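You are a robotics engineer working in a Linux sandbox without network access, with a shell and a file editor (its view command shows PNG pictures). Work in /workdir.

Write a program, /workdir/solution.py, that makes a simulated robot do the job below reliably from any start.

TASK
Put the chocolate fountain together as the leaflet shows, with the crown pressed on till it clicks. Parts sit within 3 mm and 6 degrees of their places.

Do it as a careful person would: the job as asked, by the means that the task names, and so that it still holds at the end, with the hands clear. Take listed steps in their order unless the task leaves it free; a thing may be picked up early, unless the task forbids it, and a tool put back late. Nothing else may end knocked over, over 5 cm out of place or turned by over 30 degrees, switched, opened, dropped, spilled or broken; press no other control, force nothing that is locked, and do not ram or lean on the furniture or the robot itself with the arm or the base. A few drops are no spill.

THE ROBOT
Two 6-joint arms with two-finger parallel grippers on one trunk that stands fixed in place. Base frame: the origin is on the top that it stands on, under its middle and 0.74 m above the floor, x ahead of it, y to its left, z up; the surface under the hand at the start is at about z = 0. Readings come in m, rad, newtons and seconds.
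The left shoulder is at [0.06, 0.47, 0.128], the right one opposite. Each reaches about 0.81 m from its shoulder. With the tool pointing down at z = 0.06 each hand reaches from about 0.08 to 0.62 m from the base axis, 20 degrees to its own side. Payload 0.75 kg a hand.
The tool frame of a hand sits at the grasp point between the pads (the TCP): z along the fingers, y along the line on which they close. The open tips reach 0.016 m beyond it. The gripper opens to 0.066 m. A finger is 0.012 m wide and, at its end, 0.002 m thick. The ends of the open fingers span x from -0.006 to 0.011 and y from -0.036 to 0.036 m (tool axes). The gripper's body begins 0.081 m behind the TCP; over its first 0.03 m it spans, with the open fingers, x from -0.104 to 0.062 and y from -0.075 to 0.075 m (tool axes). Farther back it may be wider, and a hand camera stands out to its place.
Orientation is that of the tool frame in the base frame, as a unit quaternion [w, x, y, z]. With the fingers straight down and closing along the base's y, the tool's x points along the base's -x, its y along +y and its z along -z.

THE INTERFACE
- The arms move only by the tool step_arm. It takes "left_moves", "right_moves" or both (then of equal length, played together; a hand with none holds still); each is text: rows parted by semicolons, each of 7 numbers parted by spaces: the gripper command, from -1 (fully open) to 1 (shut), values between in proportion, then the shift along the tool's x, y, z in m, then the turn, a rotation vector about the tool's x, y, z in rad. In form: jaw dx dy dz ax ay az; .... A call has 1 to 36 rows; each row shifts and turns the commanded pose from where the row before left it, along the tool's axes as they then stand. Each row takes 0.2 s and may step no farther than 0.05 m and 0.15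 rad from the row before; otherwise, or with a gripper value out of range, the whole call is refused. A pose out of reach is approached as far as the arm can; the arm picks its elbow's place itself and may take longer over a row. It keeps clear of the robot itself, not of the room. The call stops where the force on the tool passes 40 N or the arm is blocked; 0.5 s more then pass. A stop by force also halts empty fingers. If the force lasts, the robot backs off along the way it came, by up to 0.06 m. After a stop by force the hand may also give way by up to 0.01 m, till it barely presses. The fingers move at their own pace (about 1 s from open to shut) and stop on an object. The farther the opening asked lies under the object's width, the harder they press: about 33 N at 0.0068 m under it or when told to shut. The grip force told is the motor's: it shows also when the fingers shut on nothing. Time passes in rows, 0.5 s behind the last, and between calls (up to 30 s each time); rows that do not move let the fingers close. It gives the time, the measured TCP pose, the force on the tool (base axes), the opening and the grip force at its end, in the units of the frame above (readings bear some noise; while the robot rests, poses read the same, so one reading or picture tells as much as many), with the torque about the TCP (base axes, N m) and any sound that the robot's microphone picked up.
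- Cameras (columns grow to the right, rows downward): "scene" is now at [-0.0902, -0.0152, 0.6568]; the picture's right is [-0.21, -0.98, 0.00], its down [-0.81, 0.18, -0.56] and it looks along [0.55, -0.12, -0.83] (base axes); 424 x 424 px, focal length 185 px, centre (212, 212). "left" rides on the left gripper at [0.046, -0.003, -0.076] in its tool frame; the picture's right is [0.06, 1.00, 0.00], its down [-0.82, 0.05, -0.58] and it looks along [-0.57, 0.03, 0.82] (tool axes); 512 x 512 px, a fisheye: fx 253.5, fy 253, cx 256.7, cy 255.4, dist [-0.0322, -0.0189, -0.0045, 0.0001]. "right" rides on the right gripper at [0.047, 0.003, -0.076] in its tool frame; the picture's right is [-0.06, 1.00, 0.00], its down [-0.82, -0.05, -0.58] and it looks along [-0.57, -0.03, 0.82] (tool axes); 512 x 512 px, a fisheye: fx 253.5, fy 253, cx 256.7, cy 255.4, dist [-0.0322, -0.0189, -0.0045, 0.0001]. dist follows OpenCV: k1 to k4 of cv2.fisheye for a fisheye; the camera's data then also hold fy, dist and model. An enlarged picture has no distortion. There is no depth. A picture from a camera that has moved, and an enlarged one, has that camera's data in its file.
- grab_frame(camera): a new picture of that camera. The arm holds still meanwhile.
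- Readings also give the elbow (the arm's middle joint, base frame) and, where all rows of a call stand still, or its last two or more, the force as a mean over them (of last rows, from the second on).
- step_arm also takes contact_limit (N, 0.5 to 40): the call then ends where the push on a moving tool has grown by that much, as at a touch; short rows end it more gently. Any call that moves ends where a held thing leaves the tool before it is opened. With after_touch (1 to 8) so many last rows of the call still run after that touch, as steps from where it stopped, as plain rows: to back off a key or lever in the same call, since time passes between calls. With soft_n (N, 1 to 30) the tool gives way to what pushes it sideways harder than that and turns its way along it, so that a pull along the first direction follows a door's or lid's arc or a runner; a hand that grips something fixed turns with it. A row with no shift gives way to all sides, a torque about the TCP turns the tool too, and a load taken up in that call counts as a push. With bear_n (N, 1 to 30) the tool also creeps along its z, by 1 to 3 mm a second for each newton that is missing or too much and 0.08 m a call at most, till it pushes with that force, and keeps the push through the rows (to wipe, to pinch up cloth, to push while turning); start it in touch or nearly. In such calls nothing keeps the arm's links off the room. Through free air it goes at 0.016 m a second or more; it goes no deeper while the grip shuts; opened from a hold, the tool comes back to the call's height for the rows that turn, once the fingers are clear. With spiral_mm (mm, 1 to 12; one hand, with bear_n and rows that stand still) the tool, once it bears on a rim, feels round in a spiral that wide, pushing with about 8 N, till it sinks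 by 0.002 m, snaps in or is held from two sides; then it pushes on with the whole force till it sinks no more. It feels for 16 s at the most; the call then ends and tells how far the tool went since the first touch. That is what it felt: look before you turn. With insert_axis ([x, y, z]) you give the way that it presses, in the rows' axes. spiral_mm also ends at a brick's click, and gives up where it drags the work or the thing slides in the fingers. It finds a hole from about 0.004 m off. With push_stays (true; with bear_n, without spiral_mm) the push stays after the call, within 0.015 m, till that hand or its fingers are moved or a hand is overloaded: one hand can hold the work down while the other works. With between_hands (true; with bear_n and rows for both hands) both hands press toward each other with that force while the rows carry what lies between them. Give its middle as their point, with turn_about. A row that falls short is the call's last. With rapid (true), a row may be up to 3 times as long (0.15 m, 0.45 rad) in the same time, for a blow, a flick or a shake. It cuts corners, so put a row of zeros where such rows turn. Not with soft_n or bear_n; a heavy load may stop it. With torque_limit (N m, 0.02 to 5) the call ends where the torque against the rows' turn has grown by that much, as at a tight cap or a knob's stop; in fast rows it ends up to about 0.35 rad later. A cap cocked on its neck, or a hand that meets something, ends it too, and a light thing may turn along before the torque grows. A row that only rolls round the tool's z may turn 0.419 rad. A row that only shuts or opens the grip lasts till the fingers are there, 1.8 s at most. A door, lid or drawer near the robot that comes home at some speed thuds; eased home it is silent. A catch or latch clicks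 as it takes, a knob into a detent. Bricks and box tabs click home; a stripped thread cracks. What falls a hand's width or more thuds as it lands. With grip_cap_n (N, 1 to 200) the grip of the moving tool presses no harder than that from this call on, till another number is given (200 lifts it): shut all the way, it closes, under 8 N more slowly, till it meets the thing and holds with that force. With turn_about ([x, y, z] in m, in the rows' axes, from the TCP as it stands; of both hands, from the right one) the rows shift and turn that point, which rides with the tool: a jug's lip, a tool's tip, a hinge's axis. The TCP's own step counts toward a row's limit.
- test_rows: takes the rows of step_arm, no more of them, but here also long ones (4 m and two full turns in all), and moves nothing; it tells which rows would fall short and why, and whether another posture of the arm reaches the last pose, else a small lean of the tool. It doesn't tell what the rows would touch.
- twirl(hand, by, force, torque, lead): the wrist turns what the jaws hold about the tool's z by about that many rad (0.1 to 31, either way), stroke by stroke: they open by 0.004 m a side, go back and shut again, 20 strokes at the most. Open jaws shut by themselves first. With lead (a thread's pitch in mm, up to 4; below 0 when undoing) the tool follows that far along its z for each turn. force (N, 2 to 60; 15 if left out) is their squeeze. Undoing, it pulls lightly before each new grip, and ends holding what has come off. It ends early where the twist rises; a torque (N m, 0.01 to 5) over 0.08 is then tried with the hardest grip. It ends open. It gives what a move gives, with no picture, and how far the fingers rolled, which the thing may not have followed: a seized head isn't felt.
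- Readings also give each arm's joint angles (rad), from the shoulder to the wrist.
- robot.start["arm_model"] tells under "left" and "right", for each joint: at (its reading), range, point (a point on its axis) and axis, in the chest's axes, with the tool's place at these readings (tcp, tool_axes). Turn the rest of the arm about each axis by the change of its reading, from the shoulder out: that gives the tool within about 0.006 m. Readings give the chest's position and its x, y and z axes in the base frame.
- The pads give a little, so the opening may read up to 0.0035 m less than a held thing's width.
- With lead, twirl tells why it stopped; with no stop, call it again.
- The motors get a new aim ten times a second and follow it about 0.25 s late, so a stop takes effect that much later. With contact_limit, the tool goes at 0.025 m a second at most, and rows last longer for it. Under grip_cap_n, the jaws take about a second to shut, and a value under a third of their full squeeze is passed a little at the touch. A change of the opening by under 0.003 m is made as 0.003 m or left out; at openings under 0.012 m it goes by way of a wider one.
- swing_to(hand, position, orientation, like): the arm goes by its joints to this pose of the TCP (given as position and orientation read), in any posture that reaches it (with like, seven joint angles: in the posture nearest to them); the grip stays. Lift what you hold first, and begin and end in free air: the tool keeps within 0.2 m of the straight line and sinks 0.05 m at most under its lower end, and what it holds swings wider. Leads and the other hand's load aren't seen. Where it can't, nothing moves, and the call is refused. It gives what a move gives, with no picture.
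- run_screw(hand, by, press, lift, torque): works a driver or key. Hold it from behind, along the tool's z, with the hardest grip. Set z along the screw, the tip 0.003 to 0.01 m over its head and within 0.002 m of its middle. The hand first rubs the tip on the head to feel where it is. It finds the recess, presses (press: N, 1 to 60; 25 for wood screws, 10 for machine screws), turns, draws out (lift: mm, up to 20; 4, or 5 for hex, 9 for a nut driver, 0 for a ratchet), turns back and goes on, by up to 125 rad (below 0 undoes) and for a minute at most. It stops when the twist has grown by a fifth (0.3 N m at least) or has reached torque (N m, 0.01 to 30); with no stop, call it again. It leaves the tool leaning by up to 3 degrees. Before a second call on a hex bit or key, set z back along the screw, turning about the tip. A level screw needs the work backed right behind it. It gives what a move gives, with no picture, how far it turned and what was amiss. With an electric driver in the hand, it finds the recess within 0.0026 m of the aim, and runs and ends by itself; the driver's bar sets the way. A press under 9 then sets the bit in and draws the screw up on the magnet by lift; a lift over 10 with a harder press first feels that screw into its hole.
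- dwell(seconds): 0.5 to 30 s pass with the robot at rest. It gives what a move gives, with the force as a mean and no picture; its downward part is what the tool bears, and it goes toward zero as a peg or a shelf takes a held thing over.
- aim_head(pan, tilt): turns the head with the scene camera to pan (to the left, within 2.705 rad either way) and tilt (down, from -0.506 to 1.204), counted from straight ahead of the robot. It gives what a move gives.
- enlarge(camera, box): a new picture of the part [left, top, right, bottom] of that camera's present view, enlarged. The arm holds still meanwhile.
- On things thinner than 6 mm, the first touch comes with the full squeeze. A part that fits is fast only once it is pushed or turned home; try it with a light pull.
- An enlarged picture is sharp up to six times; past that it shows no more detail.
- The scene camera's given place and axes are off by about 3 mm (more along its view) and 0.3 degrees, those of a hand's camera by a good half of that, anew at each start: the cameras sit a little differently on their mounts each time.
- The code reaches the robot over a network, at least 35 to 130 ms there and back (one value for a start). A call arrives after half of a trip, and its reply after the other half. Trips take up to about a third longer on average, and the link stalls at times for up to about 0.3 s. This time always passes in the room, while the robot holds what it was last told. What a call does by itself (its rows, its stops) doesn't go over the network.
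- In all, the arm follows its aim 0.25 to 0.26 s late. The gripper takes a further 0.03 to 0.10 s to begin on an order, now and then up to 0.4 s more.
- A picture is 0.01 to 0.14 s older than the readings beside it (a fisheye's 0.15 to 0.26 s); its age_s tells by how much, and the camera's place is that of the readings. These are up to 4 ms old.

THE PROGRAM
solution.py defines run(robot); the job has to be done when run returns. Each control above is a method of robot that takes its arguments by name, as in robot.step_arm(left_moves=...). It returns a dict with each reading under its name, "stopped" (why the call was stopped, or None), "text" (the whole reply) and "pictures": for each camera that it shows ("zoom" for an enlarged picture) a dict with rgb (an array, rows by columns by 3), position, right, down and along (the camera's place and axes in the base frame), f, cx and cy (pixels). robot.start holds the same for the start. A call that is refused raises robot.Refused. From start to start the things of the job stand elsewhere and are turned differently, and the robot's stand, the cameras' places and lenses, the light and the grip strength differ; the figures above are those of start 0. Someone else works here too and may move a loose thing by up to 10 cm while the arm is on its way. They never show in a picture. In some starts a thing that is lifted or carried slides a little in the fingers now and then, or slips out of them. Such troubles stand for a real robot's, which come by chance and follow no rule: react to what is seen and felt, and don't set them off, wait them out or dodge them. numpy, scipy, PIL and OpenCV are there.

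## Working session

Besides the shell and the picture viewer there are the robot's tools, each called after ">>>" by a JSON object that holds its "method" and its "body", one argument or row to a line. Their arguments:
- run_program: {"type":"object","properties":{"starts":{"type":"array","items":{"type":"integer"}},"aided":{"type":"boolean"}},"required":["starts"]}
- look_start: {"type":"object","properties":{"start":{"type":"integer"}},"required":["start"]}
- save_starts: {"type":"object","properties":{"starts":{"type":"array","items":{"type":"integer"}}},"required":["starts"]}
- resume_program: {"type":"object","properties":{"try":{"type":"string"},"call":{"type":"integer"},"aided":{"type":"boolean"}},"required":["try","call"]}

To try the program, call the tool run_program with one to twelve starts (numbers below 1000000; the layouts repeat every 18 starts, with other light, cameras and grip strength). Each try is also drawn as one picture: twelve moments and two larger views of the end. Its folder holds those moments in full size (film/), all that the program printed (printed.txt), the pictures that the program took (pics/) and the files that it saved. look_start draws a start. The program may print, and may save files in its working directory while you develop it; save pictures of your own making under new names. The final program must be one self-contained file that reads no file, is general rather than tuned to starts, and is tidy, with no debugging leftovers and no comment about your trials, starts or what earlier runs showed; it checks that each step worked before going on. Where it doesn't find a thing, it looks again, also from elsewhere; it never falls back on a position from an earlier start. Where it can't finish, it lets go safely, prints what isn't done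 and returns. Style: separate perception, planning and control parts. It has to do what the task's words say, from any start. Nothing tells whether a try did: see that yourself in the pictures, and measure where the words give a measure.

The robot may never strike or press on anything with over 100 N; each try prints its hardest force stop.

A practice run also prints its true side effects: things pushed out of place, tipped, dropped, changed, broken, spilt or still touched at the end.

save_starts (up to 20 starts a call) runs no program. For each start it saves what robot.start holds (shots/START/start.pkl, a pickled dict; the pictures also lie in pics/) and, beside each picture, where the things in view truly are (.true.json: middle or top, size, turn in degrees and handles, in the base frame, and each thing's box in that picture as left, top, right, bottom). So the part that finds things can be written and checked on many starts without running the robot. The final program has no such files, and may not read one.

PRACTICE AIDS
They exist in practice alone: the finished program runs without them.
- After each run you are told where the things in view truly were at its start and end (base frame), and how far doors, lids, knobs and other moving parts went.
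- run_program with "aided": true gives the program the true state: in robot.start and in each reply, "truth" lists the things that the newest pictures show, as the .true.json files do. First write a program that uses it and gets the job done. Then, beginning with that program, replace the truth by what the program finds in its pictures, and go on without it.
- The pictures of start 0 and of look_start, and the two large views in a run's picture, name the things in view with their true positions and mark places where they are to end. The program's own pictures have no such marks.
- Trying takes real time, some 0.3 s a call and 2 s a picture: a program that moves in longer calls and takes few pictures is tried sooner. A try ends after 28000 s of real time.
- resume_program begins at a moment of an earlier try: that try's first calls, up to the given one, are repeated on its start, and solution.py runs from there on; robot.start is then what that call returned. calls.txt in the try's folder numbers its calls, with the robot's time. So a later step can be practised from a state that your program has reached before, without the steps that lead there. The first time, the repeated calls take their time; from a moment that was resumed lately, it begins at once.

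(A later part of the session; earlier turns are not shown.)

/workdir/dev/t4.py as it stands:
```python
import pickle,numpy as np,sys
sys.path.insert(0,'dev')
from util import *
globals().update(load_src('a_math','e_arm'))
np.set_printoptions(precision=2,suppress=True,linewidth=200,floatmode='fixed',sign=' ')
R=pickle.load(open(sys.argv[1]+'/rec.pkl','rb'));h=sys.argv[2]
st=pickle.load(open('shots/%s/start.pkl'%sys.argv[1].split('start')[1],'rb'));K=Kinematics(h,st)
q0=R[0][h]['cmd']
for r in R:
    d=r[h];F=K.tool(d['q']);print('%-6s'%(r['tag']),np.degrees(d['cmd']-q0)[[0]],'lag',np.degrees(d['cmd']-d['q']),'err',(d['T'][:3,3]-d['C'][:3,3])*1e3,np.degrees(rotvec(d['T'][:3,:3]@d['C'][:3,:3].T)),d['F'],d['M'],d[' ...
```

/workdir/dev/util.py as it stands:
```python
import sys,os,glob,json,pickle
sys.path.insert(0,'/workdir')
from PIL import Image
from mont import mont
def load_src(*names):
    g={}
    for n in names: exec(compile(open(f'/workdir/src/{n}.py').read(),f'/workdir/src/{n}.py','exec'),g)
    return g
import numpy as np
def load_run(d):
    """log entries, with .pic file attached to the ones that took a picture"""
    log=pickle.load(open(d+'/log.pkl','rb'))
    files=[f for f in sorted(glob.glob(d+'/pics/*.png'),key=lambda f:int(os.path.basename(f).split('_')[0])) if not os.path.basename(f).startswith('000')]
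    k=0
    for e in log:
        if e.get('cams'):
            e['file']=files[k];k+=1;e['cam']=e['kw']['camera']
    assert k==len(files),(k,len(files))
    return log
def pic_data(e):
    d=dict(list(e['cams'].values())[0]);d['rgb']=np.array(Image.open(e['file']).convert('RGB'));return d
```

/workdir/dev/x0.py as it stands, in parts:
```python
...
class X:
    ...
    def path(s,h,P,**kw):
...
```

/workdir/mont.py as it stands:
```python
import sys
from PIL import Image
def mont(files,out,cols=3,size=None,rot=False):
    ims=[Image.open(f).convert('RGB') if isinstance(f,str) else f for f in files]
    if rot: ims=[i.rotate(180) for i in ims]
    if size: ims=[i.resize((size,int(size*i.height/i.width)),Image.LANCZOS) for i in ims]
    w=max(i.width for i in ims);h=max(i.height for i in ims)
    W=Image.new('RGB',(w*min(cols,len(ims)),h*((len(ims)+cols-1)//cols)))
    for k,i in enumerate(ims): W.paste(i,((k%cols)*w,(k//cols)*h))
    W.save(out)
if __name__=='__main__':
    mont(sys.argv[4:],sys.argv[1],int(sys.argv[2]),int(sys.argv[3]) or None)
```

```bash
cd /workdir; python dev/t4.py runs/010_start0 left | cut -c1-140;  sed -i "s/,d\['F'\])/,d['F'],d['M'],d['T'][:3,3]*1e3)/" dev/t4.py; python dev/t4.py runs/010_start0 right | head -50
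```

```text
swing  [ 0.00] lag [ 0.27 -1.34 -0.04  0.00 -0.38  0.29] err [ -0.30  -3.20 -11.30] [ 1.29  1.16 -0.02] [4.3, -7.0, 3.6]
s2.2   [-7.19] lag [ 0.29 -0.84 -0.60 -0.25 -0.23  0.33] err [ -1.49  -0.53 -10.90] [ 1.38  0.57  0.04] [-1.5, 0.5, 0.2]
s2.2   [-6.78] lag [ 0.48 -0.89 -0.55 -0.42 -0.16  0.49] err [ -2.13  -1.43 -11.00] [ 1.36  0.66 -0.16] [-0.1, -1.9, 1.3]
s2.2   [-6.36] lag [ 0.49 -0.94 -0.51 -0.42 -0.21  0.54] err [ -2.38  -1.62 -11.20] [ 1.36  0.66 -0.16] [0.7, -4.1, 2.3]
s2.2   [-5.95] lag [ 0.51 -0.98 -0.46 -0.41 -0.20  0.53] err [ -2.42  -1.82 -11.10] [ 1.36  0.66 -0.16] [-0.6, -3.6, 1.2]
s2.2   [-5.53] lag [ 0.52 -1.02 -0.42 -0.41 -0.24  0.59] err [ -2.37  -1.92 -11.10] [ 1.36  0.66 -0.16] [0.3, -4.2, 0.3]
s2.2   [-5.11] lag [ 0.54 -0.94 -0.38 -0.42 -0.27  0.58] err [ -2.42  -2.02 -11.10] [ 1.39  0.81 -0.04] [0.4, -3.1, 0.1]
s2.2   [-4.69] lag [ 0.38 -0.98 -0.35 -0.36 -0.31  0.41] err [ -1.36  -1.41 -11.40] [ 1.39  0.81 -0.04] [1.2, -5.2, 1.6]
s2.2   [-4.28] lag [ 0.57 -1.01 -0.43 -0.42 -0.34  0.53] err [ -2.41  -2.21 -11.40] [ 1.47  0.64 -0.07] [0.6, -4.5, 2.0]
s2.2   [-3.86] lag [ 0.42 -1.04 -0.40 -0.43 -0.14  0.47] err [ -1.35  -2.41 -11.00] [ 1.34  0.72 -0.02] [1.8, -5.9, 3.8]
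s2.2   [-3.44] lag [ 0.61 -1.07 -0.37 -0.55 -0.17  0.65] err [ -2.40  -2.80 -11.10] [ 1.25  0.77 -0.06] [1.3, -5.6, 1.8]
s2.2   [-3.02] lag [ 0.57 -1.09 -0.35 -0.44 -0.19  0.54] err [ -1.94  -2.30 -11.10] [ 1.34  0.72 -0.02] [1.3, -5.7, 2.7]
s2.2   [-2.60] lag [ 0.47 -1.11 -0.33 -0.39 -0.10  0.43] err [ -1.49  -2.40 -11.50] [ 1.36  0.66 -0.16] [0.6, -4.3, 2.2]
s2.2   [-2.18] lag [ 0.38 -1.13 -0.43 -0.28 -0.11  0.38] err [ -0.94  -2.10 -11.30] [ 1.25  0.77 -0.06] [1.2, -4.9, 1.7]
s2.2   [-1.76] lag [ 0.40 -1.14 -0.41 -0.40 -0.13  0.38] err [ -1.18  -2.39 -11.40] [ 1.25  0.77 -0.06] [3.0, -6.3, 3.5]
s1.5   [-1.47] lag [ 0.28 -1.04 -0.40 -0.28 -0.13  0.26] err [ -0.94  -2.01 -11.50] [ 1.25  0.77 -0.06] [1.5, -5.5, 1.8]
s1.5   [-1.19] lag [ 0.28 -1.04 -0.40 -0.22 -0.14  0.14] err [ -0.40  -1.73 -11.40] [ 1.39  0.81 -0.04] [2.1, -5.6, 1.3]
s1.5   [-0.90] lag [ 0.46 -1.05 -0.39 -0.44 -0.15  0.48] err [ -1.46  -2.34 -11.40] [ 1.39  0.81 -0.04] [2.7, -6.3, 1.3]
s1.5   [-0.61] lag [ 0.34 -1.05 -0.39 -0.32 -0.15  0.36] err [ -1.22  -2.16 -11.50] [ 1.39  0.81 -0.04] [1.5, -5.7, 1.2]
s1.5   [-0.33] lag [ 0.46 -1.05 -0.44 -0.37 -0.15  0.47] err [ -1.47  -2.37 -11.50] [ 1.39  0.81 -0.04] [0.9, -3.2, 0.7]
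s1.5   [-0.04] lag [ 0.46 -1.05 -0.44 -0.36 -0.15  0.46] err [ -1.63  -2.39 -11.60] [ 1.39  0.81 -0.04] [1.2, -5.1, 0.5]
s1.5   [ 0.25] lag [ 0.51 -1.05 -0.44 -0.41 -0.15  0.51] err [ -1.79  -2.61 -11.70] [ 1.30  0.86 -0.08] [-0.1, -3.6, 0.4]
s1.5   [ 0.54] lag [ 0.51 -1.05 -0.45 -0.41 -0.15  0.57] err [ -1.65  -2.22 -11.50] [ 1.30  0.86 -0.08] [0.2, -4.3, 0.0]
s1.5   [ 0.82] lag [ 0.51 -1.05 -0.45 -0.40 -0.15  0.45] err [ -1.81  -2.34 -11.60] [ 1.43  0.79 -0.13] [1.3, -3.8, 0.7]
s1.5   [ 1.11] lag [ 0.46 -1.04 -0.45 -0.39 -0.14  0.44] err [ -1.57  -2.16 -11.60] [ 1.43  0.79 -0.13] [1.8, -4.9, 1.3]
s1.5   [ 1.40] lag [ 0.57 -0.92 -0.46 -0.45 -0.08  0.55] err [ -1.92  -2.37 -11.70] [ 1.43  0.79 -0.13] [-0.2, -2.8, -0.8]
s1.5   [ 1.68] lag [ 0.63 -0.92 -0.47 -0.55 -0.07  0.72] err [ -1.88  -2.49 -11.60] [ 1.30  0.86 -0.08] [1.6, -2.4, 0.7]
s1.5   [ 1.97] lag [ 0.52 -0.91 -0.48 -0.43 -0.06  0.54] err [ -1.94  -2.01 -11.60] [ 1.30  0.86 -0.08] [0.8, -4.1, 1.0]
s1.5   [ 2.26] lag [ 0.52 -0.90 -0.49 -0.48 -0.05  0.53] err [ -1.80  -2.12 -11.40] [ 1.30  0.86 -0.08] [1.0, -3.1, 0.3]
s1.1   [ 2.47] lag [ 0.44 -0.89 -0.50 -0.40 -0.04  0.48] err [ -1.72  -1.92 -11.50] [ 1.30  0.86 -0.08] [0.1, -3.1, 0.0]
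s1.1   [ 2.68] lag [ 0.42 -0.88 -0.50 -0.43 -0.09  0.48] err [ -1.65  -1.82 -11.30] [ 1.30  0.86 -0.08] [0.6, -2.3, -1.0]
s1.1   [ 2.89] lag [ 0.46 -0.87 -0.51 -0.41 -0.08  0.48] err [ -1.47  -1.82 -11.30] [ 1.30  0.86 -0.08] [0.3, -3.4, -0.1]
s1.1   [ 3.10] lag [ 0.55 -0.86 -0.53 -0.50 -0.07  0.54] err [ -2.09  -2.22 -11.20] [ 1.30  0.86 -0.08] [0.1, -2.4, -0.2]
s1.1   [ 3.30] lag [ 0.48 -0.85 -0.54 -0.41 -0.06  0.54] err [ -2.01  -1.91 -11.10] [ 1.30  0.86 -0.08] [-0.6, -2.9, -1.0]
s1.1   [ 3.51] lag [ 0.40 -0.83 -0.55 -0.33 -0.05  0.32] err [ -1.54  -1.31 -11.00] [ 1.30  0.86 -0.08] [-0.7, -2.0, -0.3]
s1.1   [ 3.72] lag [ 0.49 -0.82 -0.56 -0.42 -0.03  0.55] err [ -2.06  -1.61 -11.00] [ 1.21  0.91 -0.12] [-1.0, -0.8, -1.5]
s1.1   [ 3.93] lag [ 0.47 -0.81 -0.58 -0.45 -0.02  0.49] err [ -2.08  -1.61 -11.10] [ 1.21  0.91 -0.12] [-0.3, -2.2, 0.0]
s1.1   [ 4.14] lag [ 0.51 -0.79 -0.59 -0.42 -0.01  0.61] err [ -2.31  -1.91 -11.10] [ 1.21  0.91 -0.12] [-1.3, -1.5, 0.4]
s1.1   [ 4.35] lag [ 0.55 -0.78 -0.61 -0.45  0.01  0.49] err [ -2.23  -1.61 -11.00] [ 1.14  0.78 -0.15] [0.8, -2.4, 0.8]
s1.1   [ 4.56] lag [ 0.53 -0.76 -0.62 -0.54 -0.09  0.61] err [ -2.55  -1.51 -10.90] [ 1.21  0.91 -0.12] [-0.1, -1.9, 0.3]
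s1.1   [ 4.77] lag [ 0.57 -0.74 -0.64 -0.46 -0.07  0.49] err [ -2.47  -1.40 -10.80] [ 1.32  0.80 -0.22] [-1.3, 0.1, -1.7]
s1.1   [ 4.98] lag [ 0.37 -0.73 -0.66 -0.32 -0.06  0.26] err [ -1.70  -0.90 -11.00] [ 1.17  0.76 -0.24] [0.0, 0.0, 0.1]
s1.1   [ 5.19] lag [ 0.35 -0.71 -0.67 -0.35 -0.04  0.26] err [ -1.42  -0.60 -10.70] [ 1.14  0.78 -0.15] [-1.6, 0.5, -1.7]
s0.8   [ 5.34] lag [ 0.51 -0.69 -0.69 -0.38 -0.02  0.47] err [ -2.09  -1.04 -10.70] [ 1.14  0.78 -0.15] [-2.1, 0.3, -1.0]
s0.8   [ 5.49] lag [ 0.37 -0.68 -0.70 -0.35 -0.01  0.34] err [ -2.06  -0.97 -10.70] [ 1.12  0.84 -0.00] [-2.9, 0.8, -1.7]
s0.8   [ 5.64] lag [ 0.41 -0.67 -0.72 -0.38  0.00  0.49] err [ -2.43  -1.21 -10.70] [ 1.12  0.84 -0.00] [-2.4, 2.2, -3.4]
s0.8   [ 5.79] lag [ 0.39 -0.65 -0.73 -0.30  0.02  0.35] err [ -2.10  -0.94 -10.50] [ 1.12  0.84 -0.00] [-1.1, 1.7, -2.3]
s0.8   [ 5.95] lag [ 0.54 -0.64 -0.75 -0.44  0.03  0.56] err [ -2.68  -1.38 -10.40] [ 1.07  0.75  0.02] [-3.1, -0.4, -2.6]
s0.8   [ 6.10] lag [ 0.46 -0.62 -0.76 -0.42 -0.07  0.48] err [ -2.15  -0.91 -10.30] [ 1.14  0.78 -0.15] [-2.3, 0.5, -1.5]
s0.8   [ 6.25] lag [ 0.61 -0.60 -0.78 -0.56 -0.05  0.68] err [ -2.82  -1.35 -10.20] [ 1.14  0.78 -0.15] [-2.8, 1.7, -1.9]
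s0.8   [ 6.40] lag [ 0.59 -0.59 -0.80 -0.54 -0.03  0.49] err [ -2.69  -1.08 -10.20] [ 0.99  0.74 -0.16] [-1.8, -0.7, 0.6]
s0.8   [ 6.55] lag [ 0.63 -0.57 -0.81 -0.57 -0.02  0.58] err [ -3.26  -1.32 -10.30] [ 1.14  0.78 -0.15] [-3.3, 1.2, -3.6]
s0.8   [ 6.70] lag [ 0.55 -0.55 -0.77 -0.48 -0.00  0.61] err [ -2.83  -1.26 -10.30] [ 1.14  0.78 -0.15] [-3.1, 1.1, -2.3]
s0.8   [ 6.85] lag [ 0.53 -0.54 -0.79 -0.45 -0.10  0.53] err [ -2.80  -0.59 -10.20] [ 1.14  0.78 -0.15] [-2.2, 0.1, -2.0]
s0.8   [ 7.00] lag [ 0.45 -0.52 -0.81 -0.37 -0.08  0.39] err [ -2.67  -0.83 -10.00] [ 0.99  0.74 -0.16] [-0.9, 0.0, -1.0]
s0.8   [ 7.15] lag [ 0.43 -0.50 -0.83 -0.34 -0.06  0.43] err [ -2.54  -0.56 -10.00] [ 0.99  0.74 -0.16] [-2.5, -0.6, -0.7]
s0.8   [ 7.30] lag [ 0.46 -0.48 -0.85 -0.49 -0.04  0.52] err [-2.82 -0.70 -9.90] [ 1.07  0.75  0.02] [-1.6, 0.1, 0.1]
s0.5   [ 7.40] lag [ 0.56 -0.47 -0.86 -0.46 -0.03  0.53] err [-3.24 -0.77 -9.80] [ 1.07  0.75  0.02] [-3.0, 2.8, -2.1]
s0.5   [ 7.49] lag [ 0.48 -0.46 -0.87 -0.44 -0.02  0.48] err [-3.16 -0.74 -9.70] [ 1.07  0.75  0.02] [-2.7, 1.3, -0.9]
s0.5   [ 7.59] lag [ 0.57 -0.44 -0.88 -0.47 -0.01  0.50] err [-3.27 -1.01 -9.60] [ 0.95  0.76 -0.07] [-2.4, 1.3, -2.5]
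s0.5   [ 7.68] lag [ 0.32 -0.43 -0.90 -0.33  0.00  0.34] err [-2.49 -0.29 -9.80] [ 0.95  0.76 -0.07] [-2.1, 1.3, -1.6]
s0.5   [ 7.77] lag [ 0.42 -0.42 -0.91 -0.42  0.02  0.35] err [-2.71 -0.36 -9.70] [ 0.99  0.74 -0.16] [-4.0, 2.0, -1.5]
s0.5   [ 7.87] lag [ 0.46 -0.41 -0.81 -0.39  0.03  0.36] err [-2.93 -0.53 -9.70] [ 0.99  0.74 -0.16] [-2.7, 0.8, 0.4]
s0.5   [ 7.96] lag [ 0.55 -0.39 -0.82 -0.42  0.04  0.49] err [-3.05 -0.80 -9.40] [ 0.99  0.74 -0.16] [-3.0, 0.5, -1.1]
s0.5   [ 8.06] lag [ 0.41 -0.38 -0.83 -0.40 -0.00  0.45] err [-2.97 -0.57 -9.60] [ 1.07  0.75  0.02] [-4.0, 2.4, -3.5]
s0.5   [ 8.15] lag [ 0.51 -0.37 -0.85 -0.49  0.01  0.46] err [-3.19 -0.75 -9.50] [ 0.99  0.74 -0.16] [-3.3, 2.1, -2.5]
s0.5   [ 8.24] lag [ 0.31 -0.35 -0.86 -0.29  0.02  0.18] err [-2.01  0.18 -9.50] [ 0.95  0.76 -0.07] [-3.8, 2.4, -3.1]
s0.5   [ 8.34] lag [ 0.41 -0.34 -0.87 -0.38  0.04  0.31] err [-2.43 -0.09 -9.40] [ 0.95  0.76 -0.07] [-3.0, 1.9, -2.5]
s0.5   [ 8.43] lag [ 0.39 -0.33 -0.89 -0.35  0.05  0.38] err [-2.65 -0.26 -9.40] [ 0.99  0.74 -0.16] [-4.6, 1.8, -0.1]
s0.5   [ 8.52] lag [ 0.48 -0.31 -0.90 -0.44  0.06  0.51] err [-2.97 -0.33 -9.40] [ 0.99  0.74 -0.16] [-4.0, 1.7, -2.3]
s0.5   [ 8.62] lag [ 0.46 -0.41 -0.80 -0.53  0.08  0.52] err [-3.19 -0.51 -9.30] [ 0.99  0.74 -0.16] [-3.6, 2.1, -2.2]
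swing  [ 0.00] lag [ 0.37 -1.70  0.25  0.40 -0.66 -0.80] err [  2.20  -2.60 -13.60] [-1.45  1.52 -0.84] [6.1, 5.3, -0.2] [-0.08, 0.19, -0.07] [ 372.20 -102.60  146.40]
s2.2   [ 0.00] lag [-0.03  1.05  0.26  2.98 -0.44 -4.01] err [-0.20  2.30  9.50] [ 1.28  0.10 -0.49] [-6.0, -7.1, 20.3] [0.0, 1.76, 0.81] [369.80 -97.70  37.50]
s2.2   [ 0.00] lag [-0.03  1.35  0.26  2.69 -0.51 -3.50] err [  0.30   2.70  12.00] [ 1.39 -0.25 -0.41] [-7.6, -7.8, 22.0] [-0.03, 1.85, 0.85] [370.30 -97.30  38.00]
s2.2   [ 0.00] lag [-0.03  1.54  0.31  2.12 -0.64 -3.09] err [  1.00   2.70  13.90] [ 1.53 -0.19 -0.46] [-6.7, -10.4, 24.2] [0.07, 1.99, 0.99] [371.00 -97.30  37.90]
s2.2   [ 0.00] lag [-0.03  1.85  0.36  1.78 -0.71 -2.81] err [  1.50   3.20  16.20] [ 1.80 -0.30 -0.65] [-9.1, -12.7, 26.3] [0.06, 2.21, 1.03] [371.50 -96.80  38.20]
s2.2   [ 0.00] lag [-0.03  1.99  0.40  1.32 -0.38 -2.52] err [  2.50   4.20  18.90] [ 2.24 -0.65 -0.65] [-11.9, -12.2, 29.0] [0.09, 2.4, 1.19] [372.50 -95.80  38.90]
s2.2   [ 0.00] lag [-0.03  1.99  0.40  1.32 -0.26 -2.52] err [  2.50   4.30  19.00] [ 2.24 -0.65 -0.65] [-11.4, -14.5, 30.5] [0.13, 2.58, 1.31] [372.50 -95.70  39.00]
s2.2   [ 0.00] lag [-0.03  1.99  0.40  1.32 -0.26 -2.52] err [  2.60   4.30  19.00] [ 2.34 -0.61 -0.61] [-10.5, -13.7, 31.1] [0.13, 2.66, 1.4] [372.60 -95.70  39.00]
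s2.2   [ 0.00] lag [-0.03  1.99  0.40  1.32 -0.26 -2.52] err [  2.60   4.30  19.00] [ 2.33 -0.73 -0.77] [-11.9, -14.8, 31.0] [0.12, 2.65, 1.39] [372.60 -95.70  39.00]
s2.2   [ 0.00] lag [-0.03  1.99  0.40  1.32 -0.26 -2.58] err [  2.60   4.30  18.90] [ 2.33 -0.73 -0.77] [-11.9, -14.6, 31.5] [0.14, 2.66, 1.42] [372.60 -95.70  38.90]
s2.2   [ 0.00] lag [-0.03  1.99  0.40  1.32 -0.26 -2.58] err [  2.60   4.40  18.90] [ 2.33 -0.73 -0.77] [-11.0, -13.8, 30.7] [0.14, 2.77, 1.48] [372.60 -95.60  38.90]
s2.2   [ 0.00] lag [-0.03  1.99  0.40  1.32 -0.26 -2.58] err [  2.60   4.40  18.90] [ 2.33 -0.73 -0.77] [-11.8, -14.2, 30.4] [0.09, 2.72, 1.44] [372.60 -95.60  38.90]
s2.2   [ 0.00] lag [-0.03  1.99  0.40  1.32 -0.26 -2.58] err [  2.60   4.40  18.90] [ 2.33 -0.73 -0.77] [-10.3, -14.7, 29.8] [0.12, 2.76, 1.44] [372.60 -95.60  38.90]
s2.2   [ 0.00] lag [-0.03  1.99  0.46  1.32 -0.26 -2.58] err [  2.60   4.40  18.90] [ 2.38 -0.59 -0.71] [-11.3, -14.5, 30.2] [0.16, 2.77, 1.45] [372.60 -95.60  38.90]
s2.2   [ 0.00] lag [-0.03  1.99  0.46  1.32 -0.26 -2.58] err [  2.60   4.40  18.90] [ 2.38 -0.59 -0.71] [-11.3, -14.6, 30.2] [0.12, 2.83, 1.47] [372.60 -95.60  38.90]
s1.5   [ 0.00] lag [-0.03  1.99  0.46  1.32 -0.26 -2.58] err [  2.70   4.40  18.90] [ 2.38 -0.59 -0.71] [-11.9, -14.7, 30.9] [0.12, 2.75, 1.48] [372.70 -95.60  38.90]
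s1.5   [ 0.00] lag [-0.03  1.99  0.46  1.32 -0.26 -2.58] err [  2.70   4.50  18.90] [ 2.38 -0.59 -0.71] [-11.3, -14.4, 30.4] [0.15, 2.75, 1.47] [372.70 -95.50  38.90]
s1.5   [ 0.00] lag [-0.03  1.99  0.46  1.32 -0.26 -2.58] err [  2.70   4.50  18.90] [ 2.38 -0.59 -0.71] [-11.2, -14.2, 30.3] [0.15, 2.73, 1.48] [372.70 -95.50  38.90]
s1.5   [ 0.00] lag [-0.03  1.99  0.46  1.32 -0.26 -2.58] err [  2.70   4.50  18.90] [ 2.38 -0.59 -0.71] [-11.1, -13.9, 30.1] [0.16, 2.79, 1.45] [372.70 -95.50  38.90]
s1.5   [ 0.00] lag [-0.03  1.99  0.46  1.32 -0.26 -2.58] err [  2.70   4.50  18.90] [ 2.38 -0.59 -0.71] [-10.3, -13.8, 30.9] [0.15, 2.75, 1.45] [372.70 -95.50  38.90]
s1.5   [ 0.00] lag [-0.03  1.99  0.46  1.32 -0.15 -2.58] err [  2.70   4.50  18.90] [ 2.38 -0.59 -0.71] [-10.9, -14.1, 30.8] [0.14, 2.76, 1.46] [372.70 -95.50  38.90]
s1.5   [ 0.00] lag [-0.03  1.99  0.46  1.32 -0.15 -2.58] err [  2.70   4.50  18.90] [ 2.38 -0.59 -0.71] [-11.3, -13.2, 31.4] [0.18, 2.75, 1.5] [372.70 -95.50  38.90]
s1.5   [ 0.00] lag [-0.03  1.99  0.46  1.32 -0.15 -2.58] err [  2.70   4.50  18.90] [ 2.38 -0.59 -0.71] [-10.7, -13.8, 30.7] [0.16, 2.77, 1.47] [372.70 -95.50  38.90]
s1.5   [ 0.00] lag [-0.03  1.99  0.46  1.32 -0.15 -2.58] err [  2.70   4.60  18.90] [ 2.38 -0.59 -0.71] [-10.5, -14.0, 30.2] [0.16, 2.75, 1.47] [372.70 -95.40  38.90]
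s1.5   [ 0.00] lag [-0.03  1.88  0.46  1.32 -0.15 -2.58] err [  2.70   4.60  18.90] [ 2.38 -0.59 -0.71] [-10.2, -14.3, 30.3] [0.18, 2.79, 1.46] [372.70 -95.40  38.90]
s1.5   [ 0.00] lag [-0.03  1.88  0.46  1.32 -0.15 -2.58] err [  2.70   4.60  18.90] [ 2.38 -0.59 -0.71] [-10.7, -13.4, 30.9] [0.13, 2.71, 1.5] [372.70 -95.40  38.90]
s1.5   [ 0.00] lag [-0.03  1.88  0.46  1.32 -0.15 -2.58] err [  2.80   4.60  18.90] [ 2.38 -0.59 -0.71] [-9.8, -14.3, 31.3] [0.17, 2.75, 1.47] [372.80 -95.40  38.90]
s1.5   [ 0.00] lag [-0.03  1.88  0.46  1.32 -0.15 -2.58] err [  2.80   4.60  18.90] [ 2.38 -0.59 -0.71] [-10.2, -14.1, 29.3] [0.17, 2.79, 1.49] [372.80 -95.40  38.90]
s1.5   [ 0.00] lag [-0.03  1.88  0.46  1.32 -0.15 -2.69] err [  2.80   4.60  18.90] [ 2.38 -0.59 -0.71] [-11.2, -15.6, 30.4] [0.13, 2.74, 1.41] [372.80 -95.40  38.90]
s1.1   [ 0.00] lag [-0.03  1.88  0.46  1.32 -0.15 -2.69] err [  2.80   4.60  18.90] [ 2.38 -0.59 -0.71] [-10.5, -15.0, 30.4] [0.15, 2.76, 1.5] [372.80 -95.40  38.90]
s1.1   [ 0.00] lag [-0.03  1.88  0.46  1.32 -0.15 -2.69] err [  2.80   4.60  18.90] [ 2.38 -0.59 -0.71] [-10.2, -14.2, 31.2] [0.2, 2.74, 1.52] [372.80 -95.40  38.90]
s1.1   [ 0.00] lag [-0.03  1.88  0.46  1.32 -0.15 -2.69] err [  2.80   4.70  18.90] [ 2.38 -0.59 -0.71] [-11.2, -15.1, 31.1] [0.22, 2.75, 1.47] [372.80 -95.30  38.90]
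s1.1   [ 0.00] lag [-0.03  1.88  0.46  1.38 -0.15 -2.69] err [  2.80   4.70  18.90] [ 2.38 -0.59 -0.71] [-11.5, -14.0, 30.1] [0.2, 2.75, 1.5] [372.80 -95.30  38.90]
s1.1   [ 0.00] lag [-0.03  1.88  0.46  1.38 -0.15 -2.69] err [  2.80   4.70  18.90] [ 2.38 -0.59 -0.71] [-11.0, -13.7, 30.7] [0.2, 2.74, 1.43] [372.80 -95.30  38.90]
s1.1   [ 0.00] lag [-0.03  1.88  0.46  1.38 -0.15 -2.69] err [  2.80   4.70  18.90] [ 2.38 -0.59 -0.71] [-11.1, -15.2, 30.6] [0.19, 2.74, 1.48] [372.80 -95.30  38.90]
s1.1   [ 0.00] lag [-0.03  1.88  0.46  1.38 -0.15 -2.69] err [  2.80   4.70  18.90] [ 2.38 -0.59 -0.71] [-10.7, -13.3, 31.0] [0.17, 2.74, 1.49] [372.80 -95.30  38.90]
s1.1   [ 0.00] lag [-0.03  1.88  0.46  1.38 -0.15 -2.69] err [  2.80   4.70  18.90] [ 2.38 -0.59 -0.71] [-9.9, -14.6, 30.4] [0.14, 2.79, 1.51] [372.80 -95.30  38.90]
s1.1   [ 0.00] lag [-0.03  1.88  0.46  1.38 -0.15 -2.69] err [  2.80   4.70  18.90] [ 2.38 -0.59 -0.71] [-11.1, -15.1, 31.7] [0.19, 2.79, 1.51] [372.80 -95.30  38.90]
s1.1   [ 0.00] lag [-0.03  1.88  0.46  1.38 -0.15 -2.69] err [  2.80   4.70  18.90] [ 2.38 -0.59 -0.71] [-10.4, -14.2, 29.9] [0.2, 2.74, 1.44] [372.80 -95.30  38.90]
s1.1   [ 0.00] lag [-0.03  1.88  0.46  1.38 -0.15 -2.69] err [  2.80   4.70  18.90] [ 2.38 -0.59 -0.71] [-10.2, -14.8, 30.9] [0.17, 2.75, 1.51] [372.80 -95.30  38.90]
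s1.1   [ 0.00] lag [-0.03  1.88  0.46  1.38 -0.15 -2.69] err [  2.80   4.70  18.90] [ 2.38 -0.59 -0.71] [-9.6, -14.4, 30.6] [0.2, 2.76, 1.48] [372.80 -95.30  38.90]
s1.1   [ 0.00] lag [-0.03  1.88  0.46  1.38 -0.15 -2.69] err [  2.80   4.70  18.90] [ 2.38 -0.59 -0.71] [-9.4, -13.9, 29.1] [0.15, 2.73, 1.45] [372.80 -95.30  38.90]
s1.1   [ 0.00] lag [-0.03  1.88  0.46  1.38 -0.15 -2.69] err [  2.90   4.70  18.90] [ 2.38 -0.59 -0.71] [-11.1, -13.7, 31.3] [0.17, 2.74, 1.47] [372.90 -95.30  38.90]
s0.8   [ 0.00] lag [-0.03  1.88  0.46  1.38 -0.15 -2.69] err [  2.90   4.70  18.90] [ 2.35 -0.67 -0.91] [-10.7, -14.1, 29.9] [0.19, 2.8, 1.5] [372.90 -95.30  38.90]
s0.8   [ 0.00] lag [-0.03  1.88  0.46  1.38 -0.15 -2.69] err [  2.90   4.70  18.90] [ 2.35 -0.67 -0.91] [-10.3, -14.7, 29.5] [0.23, 2.75, 1.47] [372.90 -95.30  38.90]
s0.8   [ 0.00] lag [-0.03  1.88  0.46  1.38 -0.15 -2.69] err [  3.00   4.80  18.80] [ 2.35 -0.67 -0.91] [-10.0, -14.0, 30.5] [0.17, 2.71, 1.49] [373.00 -95.20  38.80]
s0.8   [ 0.00] lag [-0.03  1.88  0.46  1.38 -0.15 -2.69] err [  3.00   4.80  18.80] [ 2.44 -0.63 -0.87] [-10.5, -14.0, 31.4] [0.21, 2.74, 1.47] [373.00 -95.20  38.80]
s0.8   [ 0.00] lag [-0.03  1.88  0.46  1.38 -0.15 -2.69] err [  3.00   4.80  18.80] [ 2.44 -0.63 -0.87] [-9.9, -15.0, 30.1] [0.17, 2.76, 1.5] [373.00 -95.20  38.80]
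s0.8   [ 0.00] lag [-0.03  1.88  0.46  1.38 -0.15 -2.69] err [  3.00   4.80  18.80] [ 2.44 -0.63 -0.87] [-10.5, -14.8, 30.2] [0.19, 2.73, 1.46] [373.00 -95.20  38.80]
s0.8   [ 0.00] lag [-0.03  1.88  0.46  1.38 -0.15 -2.69] err [  3.00   4.80  18.80] [ 2.46 -0.67 -0.82] [-10.7, -14.3, 30.8] [0.22, 2.73, 1.52] [373.00 -95.20  38.80]
```

```bash
cd /workdir
python - <<'EOF'
import sys,pickle,glob,json; sys.path.insert(0,'dev')
from util import *
for s in range(18):
    t={t['name']:t for t in json.load(open(glob.glob(f'shots/{s}/pics/*scene.true.json')[0]))} if isinstance(json.load(open(glob.glob(f'shots/{s}/pics/*scene.true.json')[0])),list) else None
    st=pickle.load(open(f'shots/{s}/start.pkl','rb'))
    print(s,t and {k:t['leaflet'][k] for k in('centre','size','yaw')},{k:v for k,v in st.items() if 'head' in k},st['pictures']['scene']['position'],st['pictures']['scene']['f'])
print(st.keys());print(st['pictures']['left'].keys(),st['pictures']['left']['position'],st['pictures']['left']['right'])
ims=[]
for s in range(18):
    st=pickle.load(open(f'shots/{s}/start.pkl','rb'));ims.append(Image.fromarray(st['pictures']['scene']['rgb']))
mont(ims[:12],'pics/a.png',4)
P='runs/004_start0/pics/'
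mont([P+n+'_zoom.png' for n in('027','028','029')]+['runs/005_start0/pics/'+n+'_zoom.png' for n in('236','237','241')],'pics/b.png',3,512)
EOF
```

```text
0 None {'head pan, tilt': [-0.215, 0.972]} [-0.0902 -0.0152  0.6568] 184.8
1 None {'head pan, tilt': [-0.183, 0.986]} [-0.0906 -0.0129  0.6557] 172.8
2 None {'head pan, tilt': [-0.002, 1.077]} [-9.530e-02 -2.000e-04  6.496e-01] 174.5
3 None {'head pan, tilt': [0.037, 1.025]} [-0.092   0.0025  0.653 ] 180.7
4 None {'head pan, tilt': [0.031, 0.908]} [-0.0849  0.0024  0.6615] 201.9
5 None {'head pan, tilt': [-0.141, 0.939]} [-0.0874 -0.0104  0.6592] 213.7
6 None {'head pan, tilt': [-0.075, 1.084]} [-0.0959 -0.0049  0.6492] 202.8
7 None {'head pan, tilt': [-0.255, 0.944]} [-0.0893 -0.0184  0.6588] 219.3
8 None {'head pan, tilt': [-0.017, 1.103]} [-0.0972 -0.0011  0.6479] 192.9
9 None {'head pan, tilt': [-0.082, 1.14]} [-0.0999 -0.0049  0.6457] 166.8
10 None {'head pan, tilt': [-0.08, 0.951]} [-0.0877 -0.0059  0.6583] 169.5
11 None {'head pan, tilt': [-0.129, 0.972]} [-0.0892 -0.0092  0.6567] 172.3
12 None {'head pan, tilt': [0.075, 1.159]} [-0.1012  0.0044  0.6445] 216.3
13 None {'head pan, tilt': [-0.176, 0.977]} [-0.0901 -0.0125  0.6563] 192.7
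14 None {'head pan, tilt': [-0.098, 0.892]} [-0.0844 -0.0074  0.6626] 207.0
15 None {'head pan, tilt': [-0.042, 1.038]} [-0.0929 -0.0028  0.6522] 168.0
16 None {'head pan, tilt': [-0.068, 0.833]} [-0.0811 -0.0053  0.6673] 203.6
17 None {'head pan, tilt': [-0.047, 1.033]} [-0.0925 -0.0032  0.6524] 188.2
dict_keys(['stopped', 'text', 'time_s', 'left_position', 'left_orientation', 'left_ft_force', 'left_torque', 'left_finger_gap', 'left_grip_force', 'left_joint angles', 'left_elbow', 'right_position', 'right_orientation', 'right_ft_force', 'right_torque', 'right_finger_gap', 'right_grip_force', 'right_joint angles', 'right_elbow', 'chest position', 'chest axes', 'head pan, tilt', 'pictures', 'arm_model'])
dict_keys(['position', 'right', 'down', 'along', 'f', 'cx', 'cy', 'fy', 'dist', 'model', 'age_s', 'rgb']) [0.3015 0.0568 0.315 ] [-0.051   0.9985  0.0195]
```

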